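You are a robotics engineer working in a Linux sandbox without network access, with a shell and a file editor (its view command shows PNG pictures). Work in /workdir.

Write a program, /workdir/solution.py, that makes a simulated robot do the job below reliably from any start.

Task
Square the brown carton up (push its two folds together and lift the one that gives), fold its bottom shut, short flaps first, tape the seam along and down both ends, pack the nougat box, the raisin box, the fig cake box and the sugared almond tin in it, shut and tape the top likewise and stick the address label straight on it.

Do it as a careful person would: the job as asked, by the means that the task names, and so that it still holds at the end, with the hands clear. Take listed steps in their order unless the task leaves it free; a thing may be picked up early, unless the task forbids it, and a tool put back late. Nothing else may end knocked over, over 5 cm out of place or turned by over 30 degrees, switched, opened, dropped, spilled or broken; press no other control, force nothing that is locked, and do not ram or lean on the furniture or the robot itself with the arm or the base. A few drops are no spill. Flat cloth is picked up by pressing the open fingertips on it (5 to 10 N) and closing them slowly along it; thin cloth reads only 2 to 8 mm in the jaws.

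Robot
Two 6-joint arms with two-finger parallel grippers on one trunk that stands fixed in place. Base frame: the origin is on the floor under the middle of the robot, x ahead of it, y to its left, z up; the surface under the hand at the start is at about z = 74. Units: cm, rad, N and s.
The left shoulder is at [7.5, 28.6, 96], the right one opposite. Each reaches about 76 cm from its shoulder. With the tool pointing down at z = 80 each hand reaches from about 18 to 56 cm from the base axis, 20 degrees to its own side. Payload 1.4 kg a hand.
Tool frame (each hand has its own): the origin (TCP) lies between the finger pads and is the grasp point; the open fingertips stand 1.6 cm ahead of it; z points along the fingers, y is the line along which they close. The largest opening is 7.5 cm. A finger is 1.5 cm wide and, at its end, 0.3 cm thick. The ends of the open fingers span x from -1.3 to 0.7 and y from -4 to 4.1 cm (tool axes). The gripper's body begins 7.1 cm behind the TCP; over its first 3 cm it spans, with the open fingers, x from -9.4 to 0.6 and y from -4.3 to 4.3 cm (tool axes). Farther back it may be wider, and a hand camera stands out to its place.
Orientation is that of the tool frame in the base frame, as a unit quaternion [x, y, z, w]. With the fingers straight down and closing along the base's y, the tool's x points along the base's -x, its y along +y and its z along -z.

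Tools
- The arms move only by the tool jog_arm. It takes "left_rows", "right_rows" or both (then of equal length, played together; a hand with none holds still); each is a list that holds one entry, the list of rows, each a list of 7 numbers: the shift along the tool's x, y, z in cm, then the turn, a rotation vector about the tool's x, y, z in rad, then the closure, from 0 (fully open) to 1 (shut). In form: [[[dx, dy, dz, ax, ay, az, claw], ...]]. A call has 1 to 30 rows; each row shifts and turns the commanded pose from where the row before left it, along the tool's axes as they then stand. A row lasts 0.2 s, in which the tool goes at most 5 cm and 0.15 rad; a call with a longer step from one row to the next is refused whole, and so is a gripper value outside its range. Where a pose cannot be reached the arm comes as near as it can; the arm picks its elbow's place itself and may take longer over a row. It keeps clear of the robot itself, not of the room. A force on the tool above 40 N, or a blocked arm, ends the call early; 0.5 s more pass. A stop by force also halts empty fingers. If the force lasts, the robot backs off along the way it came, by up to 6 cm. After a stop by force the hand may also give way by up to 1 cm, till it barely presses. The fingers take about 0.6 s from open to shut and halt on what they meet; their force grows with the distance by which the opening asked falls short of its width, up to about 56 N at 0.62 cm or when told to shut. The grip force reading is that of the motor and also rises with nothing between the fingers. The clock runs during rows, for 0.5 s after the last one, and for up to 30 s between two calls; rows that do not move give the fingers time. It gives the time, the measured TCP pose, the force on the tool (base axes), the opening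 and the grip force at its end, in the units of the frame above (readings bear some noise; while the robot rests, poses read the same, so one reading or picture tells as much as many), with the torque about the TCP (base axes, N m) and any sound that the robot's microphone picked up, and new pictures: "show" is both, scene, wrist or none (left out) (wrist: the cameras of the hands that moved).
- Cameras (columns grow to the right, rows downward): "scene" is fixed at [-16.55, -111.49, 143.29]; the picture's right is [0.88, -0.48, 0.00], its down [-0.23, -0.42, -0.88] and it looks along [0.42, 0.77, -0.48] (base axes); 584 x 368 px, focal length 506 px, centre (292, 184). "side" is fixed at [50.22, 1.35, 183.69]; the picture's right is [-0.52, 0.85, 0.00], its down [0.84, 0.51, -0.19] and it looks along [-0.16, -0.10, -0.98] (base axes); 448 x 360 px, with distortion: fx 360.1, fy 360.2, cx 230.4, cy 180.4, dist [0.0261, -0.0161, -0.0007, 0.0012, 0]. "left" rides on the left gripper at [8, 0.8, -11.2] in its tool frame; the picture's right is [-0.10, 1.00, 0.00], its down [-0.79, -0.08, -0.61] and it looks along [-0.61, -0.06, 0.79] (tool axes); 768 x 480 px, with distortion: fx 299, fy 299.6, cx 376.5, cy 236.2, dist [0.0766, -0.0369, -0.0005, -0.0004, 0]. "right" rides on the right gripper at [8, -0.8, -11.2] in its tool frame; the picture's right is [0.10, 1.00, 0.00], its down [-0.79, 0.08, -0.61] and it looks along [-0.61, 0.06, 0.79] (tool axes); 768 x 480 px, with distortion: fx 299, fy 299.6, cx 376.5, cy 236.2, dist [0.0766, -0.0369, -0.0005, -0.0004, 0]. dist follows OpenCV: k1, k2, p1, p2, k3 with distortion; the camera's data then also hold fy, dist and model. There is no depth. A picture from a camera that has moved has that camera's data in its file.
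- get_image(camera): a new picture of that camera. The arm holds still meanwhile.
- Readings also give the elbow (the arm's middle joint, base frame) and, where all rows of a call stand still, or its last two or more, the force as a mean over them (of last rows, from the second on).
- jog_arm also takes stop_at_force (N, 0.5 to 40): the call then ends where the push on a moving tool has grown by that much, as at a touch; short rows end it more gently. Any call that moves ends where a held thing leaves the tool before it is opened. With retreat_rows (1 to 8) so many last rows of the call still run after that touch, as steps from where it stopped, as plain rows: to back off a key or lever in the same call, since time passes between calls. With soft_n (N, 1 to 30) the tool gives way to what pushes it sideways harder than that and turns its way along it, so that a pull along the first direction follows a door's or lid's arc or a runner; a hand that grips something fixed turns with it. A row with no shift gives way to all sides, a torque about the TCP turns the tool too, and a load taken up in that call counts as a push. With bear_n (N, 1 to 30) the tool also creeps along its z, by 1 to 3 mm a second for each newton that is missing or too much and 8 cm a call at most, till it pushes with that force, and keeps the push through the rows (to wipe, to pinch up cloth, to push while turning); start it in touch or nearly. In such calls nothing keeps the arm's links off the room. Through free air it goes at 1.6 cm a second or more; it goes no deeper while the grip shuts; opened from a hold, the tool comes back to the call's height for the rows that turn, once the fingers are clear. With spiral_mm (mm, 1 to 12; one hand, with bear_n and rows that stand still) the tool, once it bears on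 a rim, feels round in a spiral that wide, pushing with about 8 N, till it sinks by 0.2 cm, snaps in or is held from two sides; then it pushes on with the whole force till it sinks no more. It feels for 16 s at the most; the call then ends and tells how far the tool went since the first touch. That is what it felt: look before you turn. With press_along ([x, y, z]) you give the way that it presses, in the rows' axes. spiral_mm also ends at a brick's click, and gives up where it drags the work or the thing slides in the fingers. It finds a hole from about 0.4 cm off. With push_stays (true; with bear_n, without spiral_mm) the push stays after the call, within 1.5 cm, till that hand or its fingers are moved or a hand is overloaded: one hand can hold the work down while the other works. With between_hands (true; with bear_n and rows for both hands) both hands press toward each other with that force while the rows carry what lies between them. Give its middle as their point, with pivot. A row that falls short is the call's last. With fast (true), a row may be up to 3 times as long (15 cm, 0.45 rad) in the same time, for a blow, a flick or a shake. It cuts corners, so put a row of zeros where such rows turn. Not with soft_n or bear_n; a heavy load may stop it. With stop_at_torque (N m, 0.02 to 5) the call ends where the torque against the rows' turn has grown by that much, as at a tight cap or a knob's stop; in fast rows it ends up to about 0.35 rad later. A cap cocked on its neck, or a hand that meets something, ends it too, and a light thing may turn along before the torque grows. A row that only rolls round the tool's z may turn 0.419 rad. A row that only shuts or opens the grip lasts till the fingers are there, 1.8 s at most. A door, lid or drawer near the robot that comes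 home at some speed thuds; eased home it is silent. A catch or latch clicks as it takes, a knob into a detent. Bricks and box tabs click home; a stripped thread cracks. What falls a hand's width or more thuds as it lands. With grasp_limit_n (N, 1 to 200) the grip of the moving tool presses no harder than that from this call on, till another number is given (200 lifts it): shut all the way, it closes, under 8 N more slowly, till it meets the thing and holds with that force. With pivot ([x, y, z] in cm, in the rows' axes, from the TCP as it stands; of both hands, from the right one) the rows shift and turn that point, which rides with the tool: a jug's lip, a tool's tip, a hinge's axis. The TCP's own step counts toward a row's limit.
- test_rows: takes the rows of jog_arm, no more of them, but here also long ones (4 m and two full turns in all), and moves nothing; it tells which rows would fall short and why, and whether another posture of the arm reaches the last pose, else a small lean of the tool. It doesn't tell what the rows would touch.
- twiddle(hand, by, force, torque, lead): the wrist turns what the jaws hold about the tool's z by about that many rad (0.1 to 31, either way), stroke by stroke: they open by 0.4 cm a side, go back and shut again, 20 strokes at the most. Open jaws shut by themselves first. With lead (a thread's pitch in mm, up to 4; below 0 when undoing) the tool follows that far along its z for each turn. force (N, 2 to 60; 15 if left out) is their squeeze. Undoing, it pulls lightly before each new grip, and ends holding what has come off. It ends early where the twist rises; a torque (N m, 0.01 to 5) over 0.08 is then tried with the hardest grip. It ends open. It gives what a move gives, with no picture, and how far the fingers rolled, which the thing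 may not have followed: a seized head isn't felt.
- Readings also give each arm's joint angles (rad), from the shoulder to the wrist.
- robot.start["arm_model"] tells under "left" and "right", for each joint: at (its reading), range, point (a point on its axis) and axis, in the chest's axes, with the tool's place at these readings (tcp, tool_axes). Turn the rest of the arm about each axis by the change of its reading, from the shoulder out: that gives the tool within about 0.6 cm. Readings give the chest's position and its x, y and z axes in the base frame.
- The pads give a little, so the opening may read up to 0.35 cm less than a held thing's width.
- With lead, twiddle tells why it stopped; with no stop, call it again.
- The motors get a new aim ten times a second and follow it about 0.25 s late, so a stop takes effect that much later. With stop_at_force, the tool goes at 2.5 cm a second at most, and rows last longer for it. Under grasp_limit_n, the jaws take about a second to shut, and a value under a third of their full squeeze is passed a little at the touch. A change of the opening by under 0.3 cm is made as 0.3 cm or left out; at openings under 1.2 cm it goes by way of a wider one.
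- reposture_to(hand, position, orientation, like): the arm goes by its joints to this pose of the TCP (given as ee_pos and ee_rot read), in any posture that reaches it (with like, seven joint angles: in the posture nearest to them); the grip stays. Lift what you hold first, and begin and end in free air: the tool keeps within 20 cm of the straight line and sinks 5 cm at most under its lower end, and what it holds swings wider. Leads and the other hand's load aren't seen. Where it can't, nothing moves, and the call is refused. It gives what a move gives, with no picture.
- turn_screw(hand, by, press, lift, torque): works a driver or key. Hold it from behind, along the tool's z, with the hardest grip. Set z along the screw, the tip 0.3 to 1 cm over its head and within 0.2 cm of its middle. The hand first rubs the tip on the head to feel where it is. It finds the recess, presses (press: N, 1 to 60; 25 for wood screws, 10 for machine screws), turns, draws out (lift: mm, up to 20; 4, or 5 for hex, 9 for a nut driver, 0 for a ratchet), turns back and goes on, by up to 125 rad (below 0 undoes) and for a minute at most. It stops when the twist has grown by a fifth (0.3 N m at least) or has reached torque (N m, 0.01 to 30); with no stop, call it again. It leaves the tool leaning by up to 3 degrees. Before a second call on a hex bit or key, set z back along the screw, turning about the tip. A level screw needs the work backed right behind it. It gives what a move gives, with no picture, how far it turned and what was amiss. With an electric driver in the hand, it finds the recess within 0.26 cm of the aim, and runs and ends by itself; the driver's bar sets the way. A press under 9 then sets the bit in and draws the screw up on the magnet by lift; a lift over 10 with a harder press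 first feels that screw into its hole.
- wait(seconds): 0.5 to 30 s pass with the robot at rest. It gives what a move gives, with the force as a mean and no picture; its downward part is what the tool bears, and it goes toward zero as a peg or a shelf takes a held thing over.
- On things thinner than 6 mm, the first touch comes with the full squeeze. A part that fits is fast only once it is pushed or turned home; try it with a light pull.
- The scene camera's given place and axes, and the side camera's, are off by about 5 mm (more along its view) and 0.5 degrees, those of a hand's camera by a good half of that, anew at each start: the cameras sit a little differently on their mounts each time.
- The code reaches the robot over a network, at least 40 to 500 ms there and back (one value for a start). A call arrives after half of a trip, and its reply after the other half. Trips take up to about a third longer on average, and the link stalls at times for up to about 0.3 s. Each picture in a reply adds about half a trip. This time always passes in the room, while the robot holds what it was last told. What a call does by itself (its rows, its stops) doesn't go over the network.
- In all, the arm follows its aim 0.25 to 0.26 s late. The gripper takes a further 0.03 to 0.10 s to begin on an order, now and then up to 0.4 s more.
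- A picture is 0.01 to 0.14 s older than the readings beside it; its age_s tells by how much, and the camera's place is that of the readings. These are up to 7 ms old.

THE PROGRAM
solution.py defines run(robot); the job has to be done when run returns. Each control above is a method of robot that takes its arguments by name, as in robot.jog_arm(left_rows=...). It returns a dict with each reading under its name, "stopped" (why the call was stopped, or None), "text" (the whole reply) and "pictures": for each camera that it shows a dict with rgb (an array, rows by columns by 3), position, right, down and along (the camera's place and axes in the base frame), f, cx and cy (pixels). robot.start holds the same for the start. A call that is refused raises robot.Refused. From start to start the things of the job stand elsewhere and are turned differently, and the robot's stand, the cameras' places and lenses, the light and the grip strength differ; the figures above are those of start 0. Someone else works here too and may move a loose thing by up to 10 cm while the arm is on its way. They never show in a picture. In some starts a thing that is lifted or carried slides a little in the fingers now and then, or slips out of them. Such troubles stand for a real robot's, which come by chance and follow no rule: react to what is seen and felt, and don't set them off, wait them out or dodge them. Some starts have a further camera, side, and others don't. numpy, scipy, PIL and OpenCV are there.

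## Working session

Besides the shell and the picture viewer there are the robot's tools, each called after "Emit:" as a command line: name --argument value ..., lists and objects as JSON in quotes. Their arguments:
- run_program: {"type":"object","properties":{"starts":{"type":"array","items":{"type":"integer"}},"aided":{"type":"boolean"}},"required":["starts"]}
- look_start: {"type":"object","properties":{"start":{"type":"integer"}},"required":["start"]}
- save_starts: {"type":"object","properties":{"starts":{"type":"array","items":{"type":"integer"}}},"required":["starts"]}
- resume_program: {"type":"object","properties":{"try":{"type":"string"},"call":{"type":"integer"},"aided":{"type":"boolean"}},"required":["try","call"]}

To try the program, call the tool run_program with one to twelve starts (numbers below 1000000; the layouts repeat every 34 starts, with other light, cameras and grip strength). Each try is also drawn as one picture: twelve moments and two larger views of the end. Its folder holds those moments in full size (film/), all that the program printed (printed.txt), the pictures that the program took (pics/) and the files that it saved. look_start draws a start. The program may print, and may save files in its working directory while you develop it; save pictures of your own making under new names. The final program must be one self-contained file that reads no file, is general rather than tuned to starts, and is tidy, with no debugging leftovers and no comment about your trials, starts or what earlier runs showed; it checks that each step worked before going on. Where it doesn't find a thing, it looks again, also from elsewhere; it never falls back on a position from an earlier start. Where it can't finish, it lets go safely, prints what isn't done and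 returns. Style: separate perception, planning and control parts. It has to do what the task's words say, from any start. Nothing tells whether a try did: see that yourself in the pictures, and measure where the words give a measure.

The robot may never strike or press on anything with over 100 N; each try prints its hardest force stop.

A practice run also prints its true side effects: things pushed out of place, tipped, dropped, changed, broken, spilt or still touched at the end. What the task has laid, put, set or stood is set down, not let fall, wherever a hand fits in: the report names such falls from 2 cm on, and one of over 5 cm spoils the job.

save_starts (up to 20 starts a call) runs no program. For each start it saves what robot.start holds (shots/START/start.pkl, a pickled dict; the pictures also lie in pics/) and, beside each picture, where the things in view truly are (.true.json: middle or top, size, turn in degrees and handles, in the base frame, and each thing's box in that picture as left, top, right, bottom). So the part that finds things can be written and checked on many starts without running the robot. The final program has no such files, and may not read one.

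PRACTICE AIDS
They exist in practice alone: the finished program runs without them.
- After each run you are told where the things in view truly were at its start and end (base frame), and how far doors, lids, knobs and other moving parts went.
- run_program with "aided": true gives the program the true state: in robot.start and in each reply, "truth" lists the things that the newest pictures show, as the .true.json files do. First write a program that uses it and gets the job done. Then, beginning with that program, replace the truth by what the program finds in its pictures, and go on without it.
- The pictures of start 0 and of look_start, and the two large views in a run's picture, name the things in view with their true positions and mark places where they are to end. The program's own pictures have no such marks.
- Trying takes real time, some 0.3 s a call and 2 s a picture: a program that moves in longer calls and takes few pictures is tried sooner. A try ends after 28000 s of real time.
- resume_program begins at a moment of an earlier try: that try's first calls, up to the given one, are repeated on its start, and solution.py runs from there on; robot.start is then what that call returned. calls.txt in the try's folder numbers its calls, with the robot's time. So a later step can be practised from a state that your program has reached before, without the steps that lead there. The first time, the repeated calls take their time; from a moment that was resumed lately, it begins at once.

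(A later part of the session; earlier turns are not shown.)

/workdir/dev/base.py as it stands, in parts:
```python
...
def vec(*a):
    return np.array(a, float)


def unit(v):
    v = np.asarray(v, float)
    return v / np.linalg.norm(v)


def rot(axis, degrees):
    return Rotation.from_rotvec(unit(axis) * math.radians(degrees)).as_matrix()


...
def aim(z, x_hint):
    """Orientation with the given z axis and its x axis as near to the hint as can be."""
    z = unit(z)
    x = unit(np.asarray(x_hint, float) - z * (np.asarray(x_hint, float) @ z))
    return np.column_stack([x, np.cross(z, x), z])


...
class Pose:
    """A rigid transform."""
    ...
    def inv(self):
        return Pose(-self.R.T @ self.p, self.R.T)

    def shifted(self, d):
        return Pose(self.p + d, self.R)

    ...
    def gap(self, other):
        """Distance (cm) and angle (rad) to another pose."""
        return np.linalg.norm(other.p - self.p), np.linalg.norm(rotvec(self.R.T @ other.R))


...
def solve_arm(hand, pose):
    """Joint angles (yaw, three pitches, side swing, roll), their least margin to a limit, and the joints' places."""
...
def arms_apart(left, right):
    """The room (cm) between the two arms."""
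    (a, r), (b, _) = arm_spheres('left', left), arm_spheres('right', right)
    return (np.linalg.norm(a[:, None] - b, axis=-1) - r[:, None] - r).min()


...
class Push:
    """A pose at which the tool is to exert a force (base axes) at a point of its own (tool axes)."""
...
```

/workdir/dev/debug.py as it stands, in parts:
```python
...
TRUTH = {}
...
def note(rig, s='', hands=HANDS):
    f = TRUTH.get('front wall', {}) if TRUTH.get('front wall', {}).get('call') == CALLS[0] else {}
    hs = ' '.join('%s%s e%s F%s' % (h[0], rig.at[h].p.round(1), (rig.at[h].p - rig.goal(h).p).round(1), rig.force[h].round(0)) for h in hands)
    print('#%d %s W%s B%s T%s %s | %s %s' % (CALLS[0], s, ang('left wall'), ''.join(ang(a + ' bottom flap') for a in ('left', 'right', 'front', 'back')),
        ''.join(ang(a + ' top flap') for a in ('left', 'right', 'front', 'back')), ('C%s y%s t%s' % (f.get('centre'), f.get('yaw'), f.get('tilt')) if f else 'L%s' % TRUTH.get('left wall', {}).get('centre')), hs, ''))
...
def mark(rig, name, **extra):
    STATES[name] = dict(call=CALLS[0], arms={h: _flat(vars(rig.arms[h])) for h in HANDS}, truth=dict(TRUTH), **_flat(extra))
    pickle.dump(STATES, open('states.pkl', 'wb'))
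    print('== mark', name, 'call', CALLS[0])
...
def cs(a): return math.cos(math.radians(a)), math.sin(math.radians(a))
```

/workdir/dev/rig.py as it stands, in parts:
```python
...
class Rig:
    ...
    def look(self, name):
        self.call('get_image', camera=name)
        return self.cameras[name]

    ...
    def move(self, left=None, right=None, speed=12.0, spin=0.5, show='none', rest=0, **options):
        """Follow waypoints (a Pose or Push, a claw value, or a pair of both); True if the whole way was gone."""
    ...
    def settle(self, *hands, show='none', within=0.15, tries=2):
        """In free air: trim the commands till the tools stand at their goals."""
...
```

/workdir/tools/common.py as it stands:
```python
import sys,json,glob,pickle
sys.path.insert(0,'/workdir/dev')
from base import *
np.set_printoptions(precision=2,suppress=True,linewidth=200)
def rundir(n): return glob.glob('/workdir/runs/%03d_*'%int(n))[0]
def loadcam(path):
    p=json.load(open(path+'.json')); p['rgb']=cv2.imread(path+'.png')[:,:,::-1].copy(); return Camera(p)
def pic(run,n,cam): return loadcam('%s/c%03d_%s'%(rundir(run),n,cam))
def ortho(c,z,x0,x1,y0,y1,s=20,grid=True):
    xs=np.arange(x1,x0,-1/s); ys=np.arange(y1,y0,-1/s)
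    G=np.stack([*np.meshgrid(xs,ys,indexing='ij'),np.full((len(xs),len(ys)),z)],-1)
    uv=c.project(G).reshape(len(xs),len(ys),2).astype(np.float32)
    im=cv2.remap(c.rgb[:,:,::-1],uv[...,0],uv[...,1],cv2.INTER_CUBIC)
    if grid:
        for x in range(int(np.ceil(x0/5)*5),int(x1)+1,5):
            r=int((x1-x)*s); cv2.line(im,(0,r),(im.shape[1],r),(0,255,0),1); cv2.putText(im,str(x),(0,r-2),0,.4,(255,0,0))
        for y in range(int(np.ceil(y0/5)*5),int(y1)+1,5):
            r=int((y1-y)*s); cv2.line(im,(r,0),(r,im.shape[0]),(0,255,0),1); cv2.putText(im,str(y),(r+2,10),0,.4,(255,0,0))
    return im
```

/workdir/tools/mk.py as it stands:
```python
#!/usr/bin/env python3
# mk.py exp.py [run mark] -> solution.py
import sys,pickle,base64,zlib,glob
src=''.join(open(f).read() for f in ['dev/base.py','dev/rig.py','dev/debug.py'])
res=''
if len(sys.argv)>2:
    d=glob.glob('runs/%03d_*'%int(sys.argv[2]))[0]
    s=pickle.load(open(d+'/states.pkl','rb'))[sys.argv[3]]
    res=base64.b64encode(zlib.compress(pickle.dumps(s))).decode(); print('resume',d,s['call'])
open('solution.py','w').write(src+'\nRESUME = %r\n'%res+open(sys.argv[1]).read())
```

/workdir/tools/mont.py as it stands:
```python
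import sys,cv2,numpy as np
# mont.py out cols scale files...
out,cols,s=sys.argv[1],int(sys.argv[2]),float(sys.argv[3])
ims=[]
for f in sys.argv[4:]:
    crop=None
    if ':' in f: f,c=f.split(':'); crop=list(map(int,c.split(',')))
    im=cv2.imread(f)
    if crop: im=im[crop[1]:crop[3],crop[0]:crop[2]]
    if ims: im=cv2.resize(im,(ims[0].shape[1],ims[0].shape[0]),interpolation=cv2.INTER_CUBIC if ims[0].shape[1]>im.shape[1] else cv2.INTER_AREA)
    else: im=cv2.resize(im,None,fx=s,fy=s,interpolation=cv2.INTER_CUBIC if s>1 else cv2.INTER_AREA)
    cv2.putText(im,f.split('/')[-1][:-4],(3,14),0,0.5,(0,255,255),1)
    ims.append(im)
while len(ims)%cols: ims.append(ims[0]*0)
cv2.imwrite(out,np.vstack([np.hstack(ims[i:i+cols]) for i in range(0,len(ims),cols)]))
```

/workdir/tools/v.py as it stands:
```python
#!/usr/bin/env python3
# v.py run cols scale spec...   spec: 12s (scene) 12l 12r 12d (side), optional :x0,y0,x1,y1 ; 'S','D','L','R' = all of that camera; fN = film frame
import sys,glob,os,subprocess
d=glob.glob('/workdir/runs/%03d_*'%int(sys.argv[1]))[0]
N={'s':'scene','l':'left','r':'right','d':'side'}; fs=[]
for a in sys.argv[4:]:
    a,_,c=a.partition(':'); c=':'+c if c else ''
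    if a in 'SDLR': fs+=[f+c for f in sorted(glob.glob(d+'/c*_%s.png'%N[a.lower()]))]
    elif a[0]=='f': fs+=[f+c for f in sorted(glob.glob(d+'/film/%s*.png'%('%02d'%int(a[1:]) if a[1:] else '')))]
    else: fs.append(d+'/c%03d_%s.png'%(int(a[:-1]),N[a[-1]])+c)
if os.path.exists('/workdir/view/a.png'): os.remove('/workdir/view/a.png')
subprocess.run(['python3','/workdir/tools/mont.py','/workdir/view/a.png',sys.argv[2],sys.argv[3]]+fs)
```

```bash
cd /workdir; cat >> dev/debug.py <<'E'
def grip(gam, u=-19.5, flip=0):
    z = vec(math.sin(math.radians(gam)), 0, -math.cos(math.radians(gam)))
    return Pose((u, 4.4, -0.6), aim(z, vec(1, 0, 1) * (1 if flip else -1)))
def gun(p, psi, phi):
    s = vec(*cs(psi), 0); c, sn = cs(phi); u = -s * sn - Z * c; w = np.cross(Z, s)
    return Pose(p, np.column_stack([u, np.cross(w, u), w]))
def eye_pose(eye, target, off=12, hint=None):
    """tool pose with the camera at eye and the target `off` degrees from tool z"""
    d = unit(np.asarray(target, float) - eye)
    R = aim(d, -Z if hint is None else hint) @ rot(Y, off)
    return Pose(np.asarray(eye, float) - R @ vec(8, 0, -11.2), R)
E
cat > dev/exp.py <<'E'
def experiment(rig, s):
    G = grip(30)
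    G0 = Pose((46.1, -43.6, 76.9), rot(Z, 10)) @ Pose((13.4, -5.25, 0))
    P = G0 @ G
    rig.move(right=[(P.shifted(Z * 12), 0)], speed=20, rest=1); rig.settle('right', show='none'); rig.look('right')
    rig.move(right=P.shifted(Z * 0.2), rest=1); rig.settle('right'); rig.look('right')
    rig.move(right=1, rest=5, show='both'); note(rig, 'grip %.2f' % rig.gap['right'], ['right'])
    rig.move(right=P.shifted(Z * 14), rest=2, show='both'); note(rig, 'up %s' % rig.reply['right_torque'], ['right'])
    H = lambda x, z, phi=60: gun(vec(x, -22, z), 185, phi) @ G
    E = eye_pose(vec(38, 2, 86), vec(49, -22, 77)); print(solve_arm('left', E)[:2], arms_apart(E, H(44, 76)))
    rig.move(right=H(53, 84), left=(E.shifted(Z * 3), 0), rest=2, show='both'); note(rig, 'over %s' % rig.reply['right_torque'])
    mark(rig, 'over')
    own = G.inv().p
    for z in (79, 77.5, 76.5, 75.5, 74.5):
        rig.move(right=H(53, z), speed=4, rest=1); print(z, rig.at['right'] @ own, rig.force['right'], rig.reply['right_torque'])
    rig.look('left')
    F = vec(0, 0, -7)
    for x in (53, 50, 47, 43, 39):
        rig.move(right=Push(H(x, 76), F, own), speed=4, rest=1); print(x, rig.at['right'] @ own, rig.force['right'], rig.reply['right_torque'], TRUTH['back wall']['centre'])
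        if x in (53, 47, 39): rig.look('left')
    mark(rig, 'rolled')
    rig.move(right=H(38, 82), speed=4, rest=1, show='scene'); rig.look('left'); note(rig, 'raised', ['right'])
    print(rig.reply['text'][-600:])
E
python3 tools/mk.py dev/exp.py
```

```text
(no output)
```

Emit:
run_program --starts '[8]' --aided true

```text
start 8: the program ran to its end; ended at 32 s after 23 calls; force stops 0; side effects: pc gun is still touched; picture: runs/031_start8/film.png
truly, at the start (base frame, cm): brown carton middle [44.7, -4.5, 74.2], turned -90.0 degrees; nougat box middle [39.6, 37.1, 75.2], turned -98.0 degrees; brown carton inside top [40.5, -4.5, 81.8], turned -90.0 degrees; raisin box middle [32.9, 23.4, 75.8], turned 22.0 degrees; fig cake box middle [29.1, 12.1, 75.5], turned 95.0 degrees; sugared almond tin middle [50.3, 34.2, 76.9], turned -42.0 degrees; address label middle [55.2, 23.0, 81.5], turned -90.0 degrees; brown carton front bottom flap middle [36.1, -4.5, 74.2], turned to 0.0 degrees (shut 90.0, open 0.0); brown carton left bottom flap middle [36.5, -1.0, 74.8], turned to 0.0 degrees (shut 90.0, open 0.0); brown carton back bottom flap middle [36.1, -19.5, 75.1], turned to 0.0 degrees (shut 90.0, open 0.0); brown carton left wall middle [44.7, -1.0, 74.8], turned to 2.0 degrees (shut 90.0, open 0.0); brown carton right bottom flap middle [36.5, -23.0, 74.4], turned to -0.0 degrees (shut 90.0, open 0.0); label feeder middle [57.8, 23.0, 77.7], turned -90.0 degrees; brown carton back wall middle [44.7, -19.5, 75.1], turned to 178.0 degrees (shut 90.0, open 0.0); brown carton right wall middle [44.7, -23.0, 74.4], turned to 2.0 degrees (shut 90.0, open 0.0); brown carton left top flap middle [52.9, -1.0, 74.8], turned to 0.0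 degrees (shut 90.0, open 0.0)
truly, at the end (base frame, cm): nougat box middle [39.6, 37.1, 75.2], turned -98.0 degrees; brown carton inside top [40.5, -4.8, 82.2], turned -90.0 degrees; raisin box middle [32.9, 23.4, 75.8], turned 22.0 degrees; fig cake box middle [29.1, 12.1, 75.5], turned 95.0 degrees; sugared almond tin middle [50.3, 34.2, 76.9], turned -42.0 degrees; address label middle [55.2, 23.0, 81.5], turned -90.0 degrees; red tape gun middle [32.9, -22.8, 87.7], turned 4.0 degrees; brown carton left wall middle [44.7, -1.0, 75.3], turned to 2.0 degrees (shut 90.0, open 0.0); brown carton front bottom flap middle [36.1, -4.5, 74.6], turned to -0.0 degrees (shut 90.0, open 0.0); brown carton back wall middle [44.7, -19.5, 74.9], turned to 178.0 degrees (shut 90.0, open 0.0); brown carton back bottom flap middle [36.1, -19.5, 74.9], turned to 0.0 degrees (shut 90.0, open 0.0); brown carton left bottom flap middle [36.5, -1.0, 75.3], turned to 0.0 degrees (shut 90.0, open 0.0); brown carton front top flap middle [53.3, -4.5, 74.6], turned to -0.0 degrees (shut 90.0, open 0.0); brown carton right bottom flap middle [36.5, -23.0, 74.2], turned to 0.0 degrees (shut 90.0, open 0.0); brown carton left top flap middle [52.9, -1.0, 75.3], turned to 0.0 degrees (shut 90.0, open 0.0); brown carton back top flap middle [53.3, -19.5, 74.9], turned to 0.4 degrees (shut 90.0, open 0.0)
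truly, parts that move: brown carton front bottom flap turns from 90 (shut) to 0 (open) degrees: 0 at the start, 0 to 0 on the way, -0 at the end; brown carton left bottom flap turns from 90 (shut) to 0 (open) degrees: 0 at the start, 0 to 0 on the way, 0 at the end; brown carton back bottom flap turns from 90 (shut) to 0 (open) degrees: 0 at the start, 0 to 0 on the way, 0 at the end; brown carton left wall turns from 90 (shut) to 0 (open) degrees: 2 at the start, 2 to 2 on the way, 2 at the end; brown carton right bottom flap turns from 90 (shut) to 0 (open) degrees: -0 at the start, -0 to -0 on the way, 0 at the end; brown carton back wall turns from 90 (shut) to 0 (open) degrees: 178 at the start, 178 to 178 on the way, 178 at the end; brown carton right wall turns from 90 (shut) to 0 (open) degrees: 2 at the start, 2 to 2 on the way, 2 at the end; brown carton left top flap turns from 90 (shut) to 0 (open) degrees: 0 at the start, 0 to 0 on the way, 0 at the end
#5 grip 2.18 W   2~ B   0  -0   0~   0 T   0~  -0  ?    0 C[44.7, -4.5, 74.2] y-90.0 t0 | r[ 40.3 -45.9  76.5] e[ 0.1 -0.4  0. ] F[1. 0. 2.] 
#6 up [-0.12, 0.31, -0.03] W   2~ B   0  -0   0~   0 T   0~  -0  ?    0 C[44.7, -4.5, 74.2] y-90.0 t0 | r[ 38.9 -45.2  88.8] e[-1.3  0.3 -1.5] F[ 2. -2. -5.] 
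(array([-0.73,  0.61,  1.8 , -0.26, -0.35, -0.22]), np.float64(1.1835833397761517)) 17.415751870778106
#7 over [0.03, 0.35, 0.04] W   2 B   0  -0~   0   0 T   0  -0~   0   0 L[44.7, -1.0, 74.8] | l[ 43.6 -10.2  89.6] e[-0.2  0.2 -0.5] F[-1.  1.  0.] r[ 38.  -22.8  95.6] e[-0.3 -0.1 -2. ] F[ 1. -1. -4.] 
== mark over call 7
79 [ 52.06 -22.84  76.9 ] [ 0.3 -1.8 -2.3] [-0.03, 0.12, -0.02]
77.5 [ 52.96 -22.56  76.8 ] [-0.7 -0.3  0. ] [-0.06, -0.09, -0.11]
76.5 [ 53.52 -22.32  76.71] [-0.2 -0.5  0.4] [-0.02, -0.2, -0.1]
75.5 [ 54.1  -22.16  76.69] [ 0.2 -0.1  0.4] [-0.03, -0.3, -0.14]
74.5 [ 54.5  -21.86  76.58] [ 0.2 -0.3  2.6] [-0.06, -0.54, -0.1]
53 [ 53.79 -22.61  76.06] [ 0.9 -0.2  4.5] [0.01, -1.23, -0.13] [44.7, -19.5, 74.9]
50 [ 50.93 -22.94  76.01] [1.4 0.  4.2] [0.07, -1.18, -0.05] [44.7, -19.5, 74.9]
47 [ 47.84 -23.    75.88] [ 2.2 -0.8  4.1] [0.06, -1.22, -0.01] [44.7, -19.5, 74.9]
43 [ 43.71 -22.79  75.66] [ 1.  -0.5  3.9] [0.03, -1.17, -0.05] [44.7, -19.5, 74.9]
!! #20 right row 3 (row 3: the arm would meet the robot's body; short by 0.4 cm and 0.0 rad)
39 [ 41.5  -22.85  75.53] [ 0.5 -0.6  3.5] [0.07, -1.03, -0.03] [44.7, -19.5, 74.9]
== mark rolled call 21
!! #22 right row 1 (row 1: the arm would meet the robot's body; short by 0.7 cm and 0.0 rad)
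#23 raised W   2 B   0   0  -0   0 T   0  -0~  -0   0 L[44.7, -1.0, 75.3] | r[ 26.2 -23.   88.8] e[0. 0. 0.] F[ 2. -1.  4.] 
taken
```

```bash
cd /workdir; ls runs/031_start8/*.png; python3 tools/v.py 31 2 1.5 7l:200,0,680,300 13l:200,0,680,300 18l:200,0,680,300 21l:200,0,680,300
```

```text
runs/031_start8/c002_right.png
runs/031_start8/c004_right.png
runs/031_start8/c005_right.png
runs/031_start8/c005_scene.png
runs/031_start8/c006_right.png
runs/031_start8/c006_scene.png
runs/031_start8/c007_left.png
runs/031_start8/c007_right.png
runs/031_start8/c007_scene.png
runs/031_start8/c013_left.png
runs/031_start8/c015_left.png
runs/031_start8/c018_left.png
runs/031_start8/c021_left.png
runs/031_start8/c022_scene.png
runs/031_start8/c023_left.png
runs/031_start8/film.png
```

View /workdir/view/a.png

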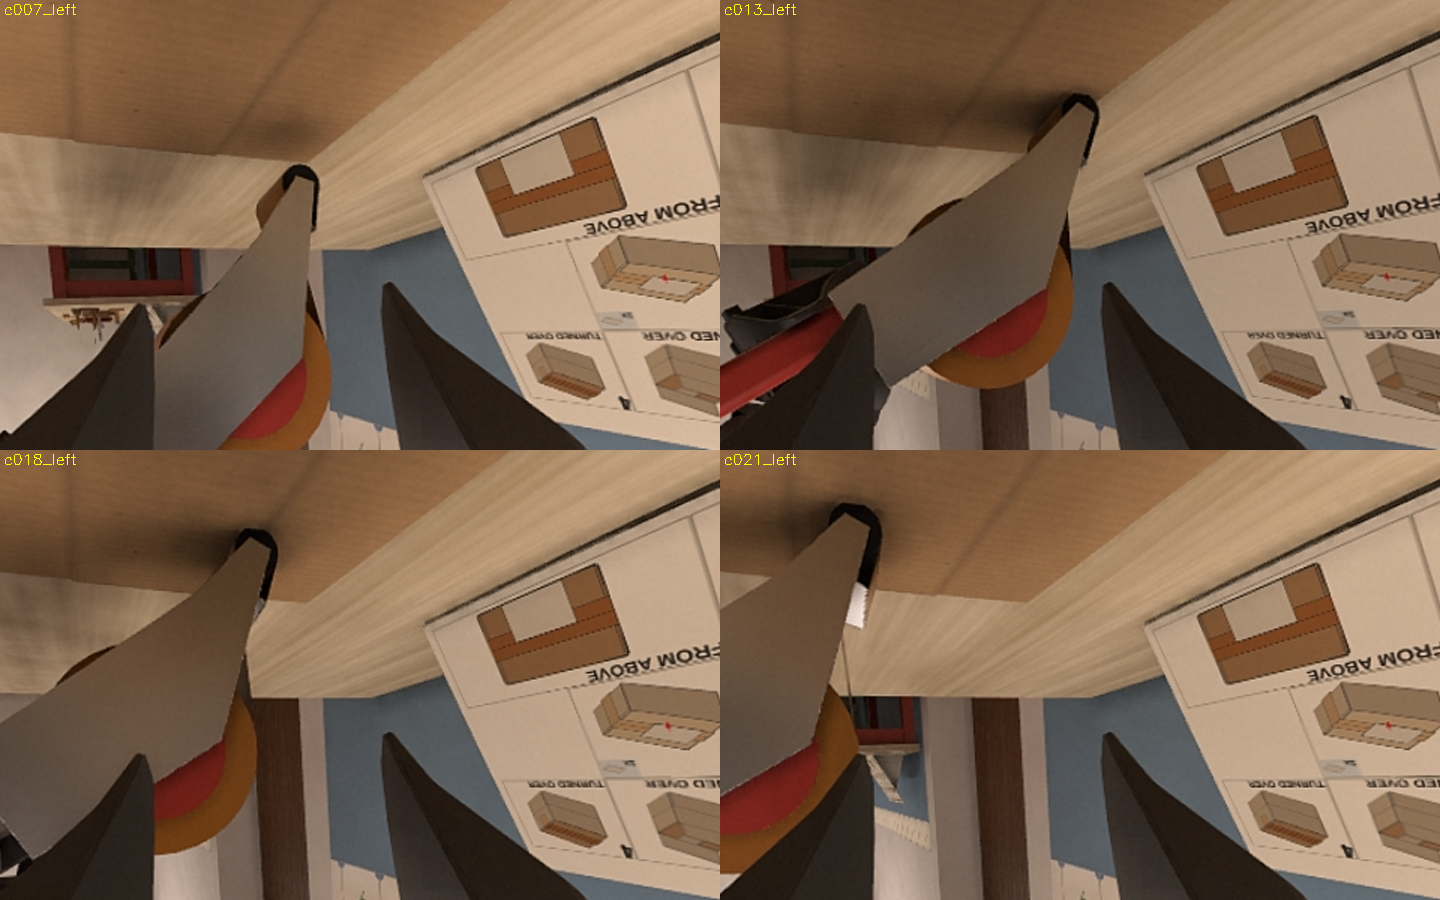

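```bash
cd /workdir; python3 - <<'E'
import cv2,numpy as np
d='runs/031_start8/'
def f(n,b,s,rot=True):
    im=cv2.imread(d+n)[b[1]:b[3],b[0]:b[2]]
    im=(255*(im/255.)**0.7).astype(np.uint8)
    im=cv2.resize(im,(480,480),interpolation=cv2.INTER_CUBIC)
    return im[::-1,::-1] if rot else im
a=[f('c007_left.png',(320,100,460,240),3),f('c013_left.png',(360,50,500,190),3),f('c021_left.png',(210,25,350,165),3),f('c002_right.png',(230,120,530,420),2),f('c023_left.png',(100,0,400,300),2),f('c006_scene.png',(330,130,530,330),2,False)]
cv2.imwrite('view/a.png',np.vstack([np.hstack(a[:3]),np.hstack(a[3:])]))
E
```

```text
(no output)
```

View /workdir/view/a.png

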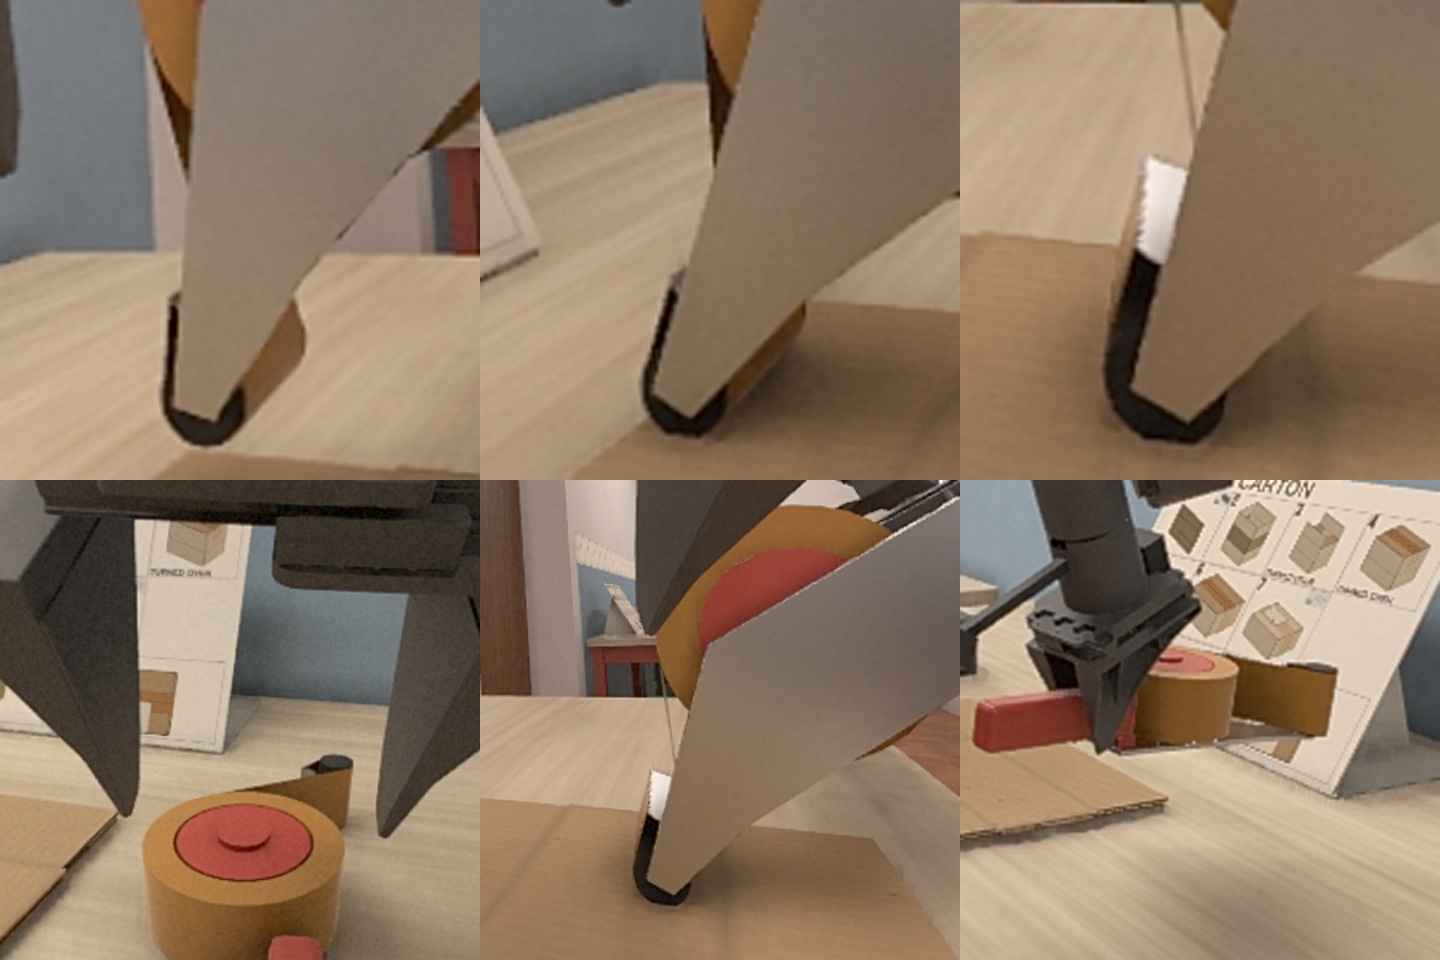

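```bash
cd /workdir
cat tools/maps.py | head -40; python3 - <<'E'
import json,glob
for s in range(34):
    T={}
    for f in glob.glob('/workdir/shots/%d/pics/*.true.json'%s):
        d=json.load(open(f))
        for t in (d if isinstance(d,list) else d.get('things',d.get('truth'))): T[t['name']]=t
    if s==0: print(list(T)); print(T['brown carton']); print(T['label feeder']); print(T['brown carton back bottom flap'])
E
```

```text
import sys; sys.path.insert(0,'/workdir/tools')
from common import *
ims=[]
for s in range(34):
    c=loadcam(f'/workdir/shots/{s}/pics/000_side')
    im=ortho(c,74.5,15,90,-75,50,s=2.4,grid=False)
    for x in (30,40,50,60): cv2.line(im,(0,int((90-x)*2.4)),(6,int((90-x)*2.4)),(0,255,0),1)
    cv2.line(im,(int(50*2.4),0),(int(50*2.4),im.shape[0]),(0,255,0),1)
    for yb in (30,-30): cv2.circle(im,(int((50-yb)*2.4),int(84*2.4)),int(50*2.4),(255,0,0),1)
    cv2.putText(im,str(s),(2,12),0,.5,(0,0,255),2)
    ims.append(im)
ims.append(ims[0]*0)
cv2.imwrite('/workdir/view/a.png',np.vstack([np.hstack(ims[i:i+5]) for i in range(0,35,5)]))
['brown carton', 'nougat box', 'brown carton inside', 'raisin box', 'fig cake box', 'sugared almond tin', 'address label', 'brown carton left bottom flap', 'brown carton front bottom flap', 'brown carton left wall', 'brown carton back bottom flap', 'brown carton back wall', 'brown carton right bottom flap', 'brown carton left top flap', 'brown carton right wall', 'brown carton front top flap']
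{'name': 'brown carton', 'centre': [39.7, -14.5, 74.2], 'size': [22.0, 9.6, 0.4], 'yaw': -90.0, 'tilt': 0, 'foot_top_z': [74.0, 74.3], 'box': [183, 159, 321, 223]}Traceback (most recent call last):
  File "<stdin>", line 7, in <module>
KeyError: 'label feeder'
```

```bash
cd /workdir; ls; ls dev tools; ls runs | tail -5
```

```text
dev
pics
runs
shots
solution.py
start0
tools
view
dev:
base.py
debug.py
exp.py
rig.py

tools:
common.py
fitarms.py
fitarms2.py
fitbody.py
maps.py
mk.py
mont.py
ov0.py
tapesearch.py
up.py
v.py
027_start8
028_start8
029_start8
030_start8
031_start8
```

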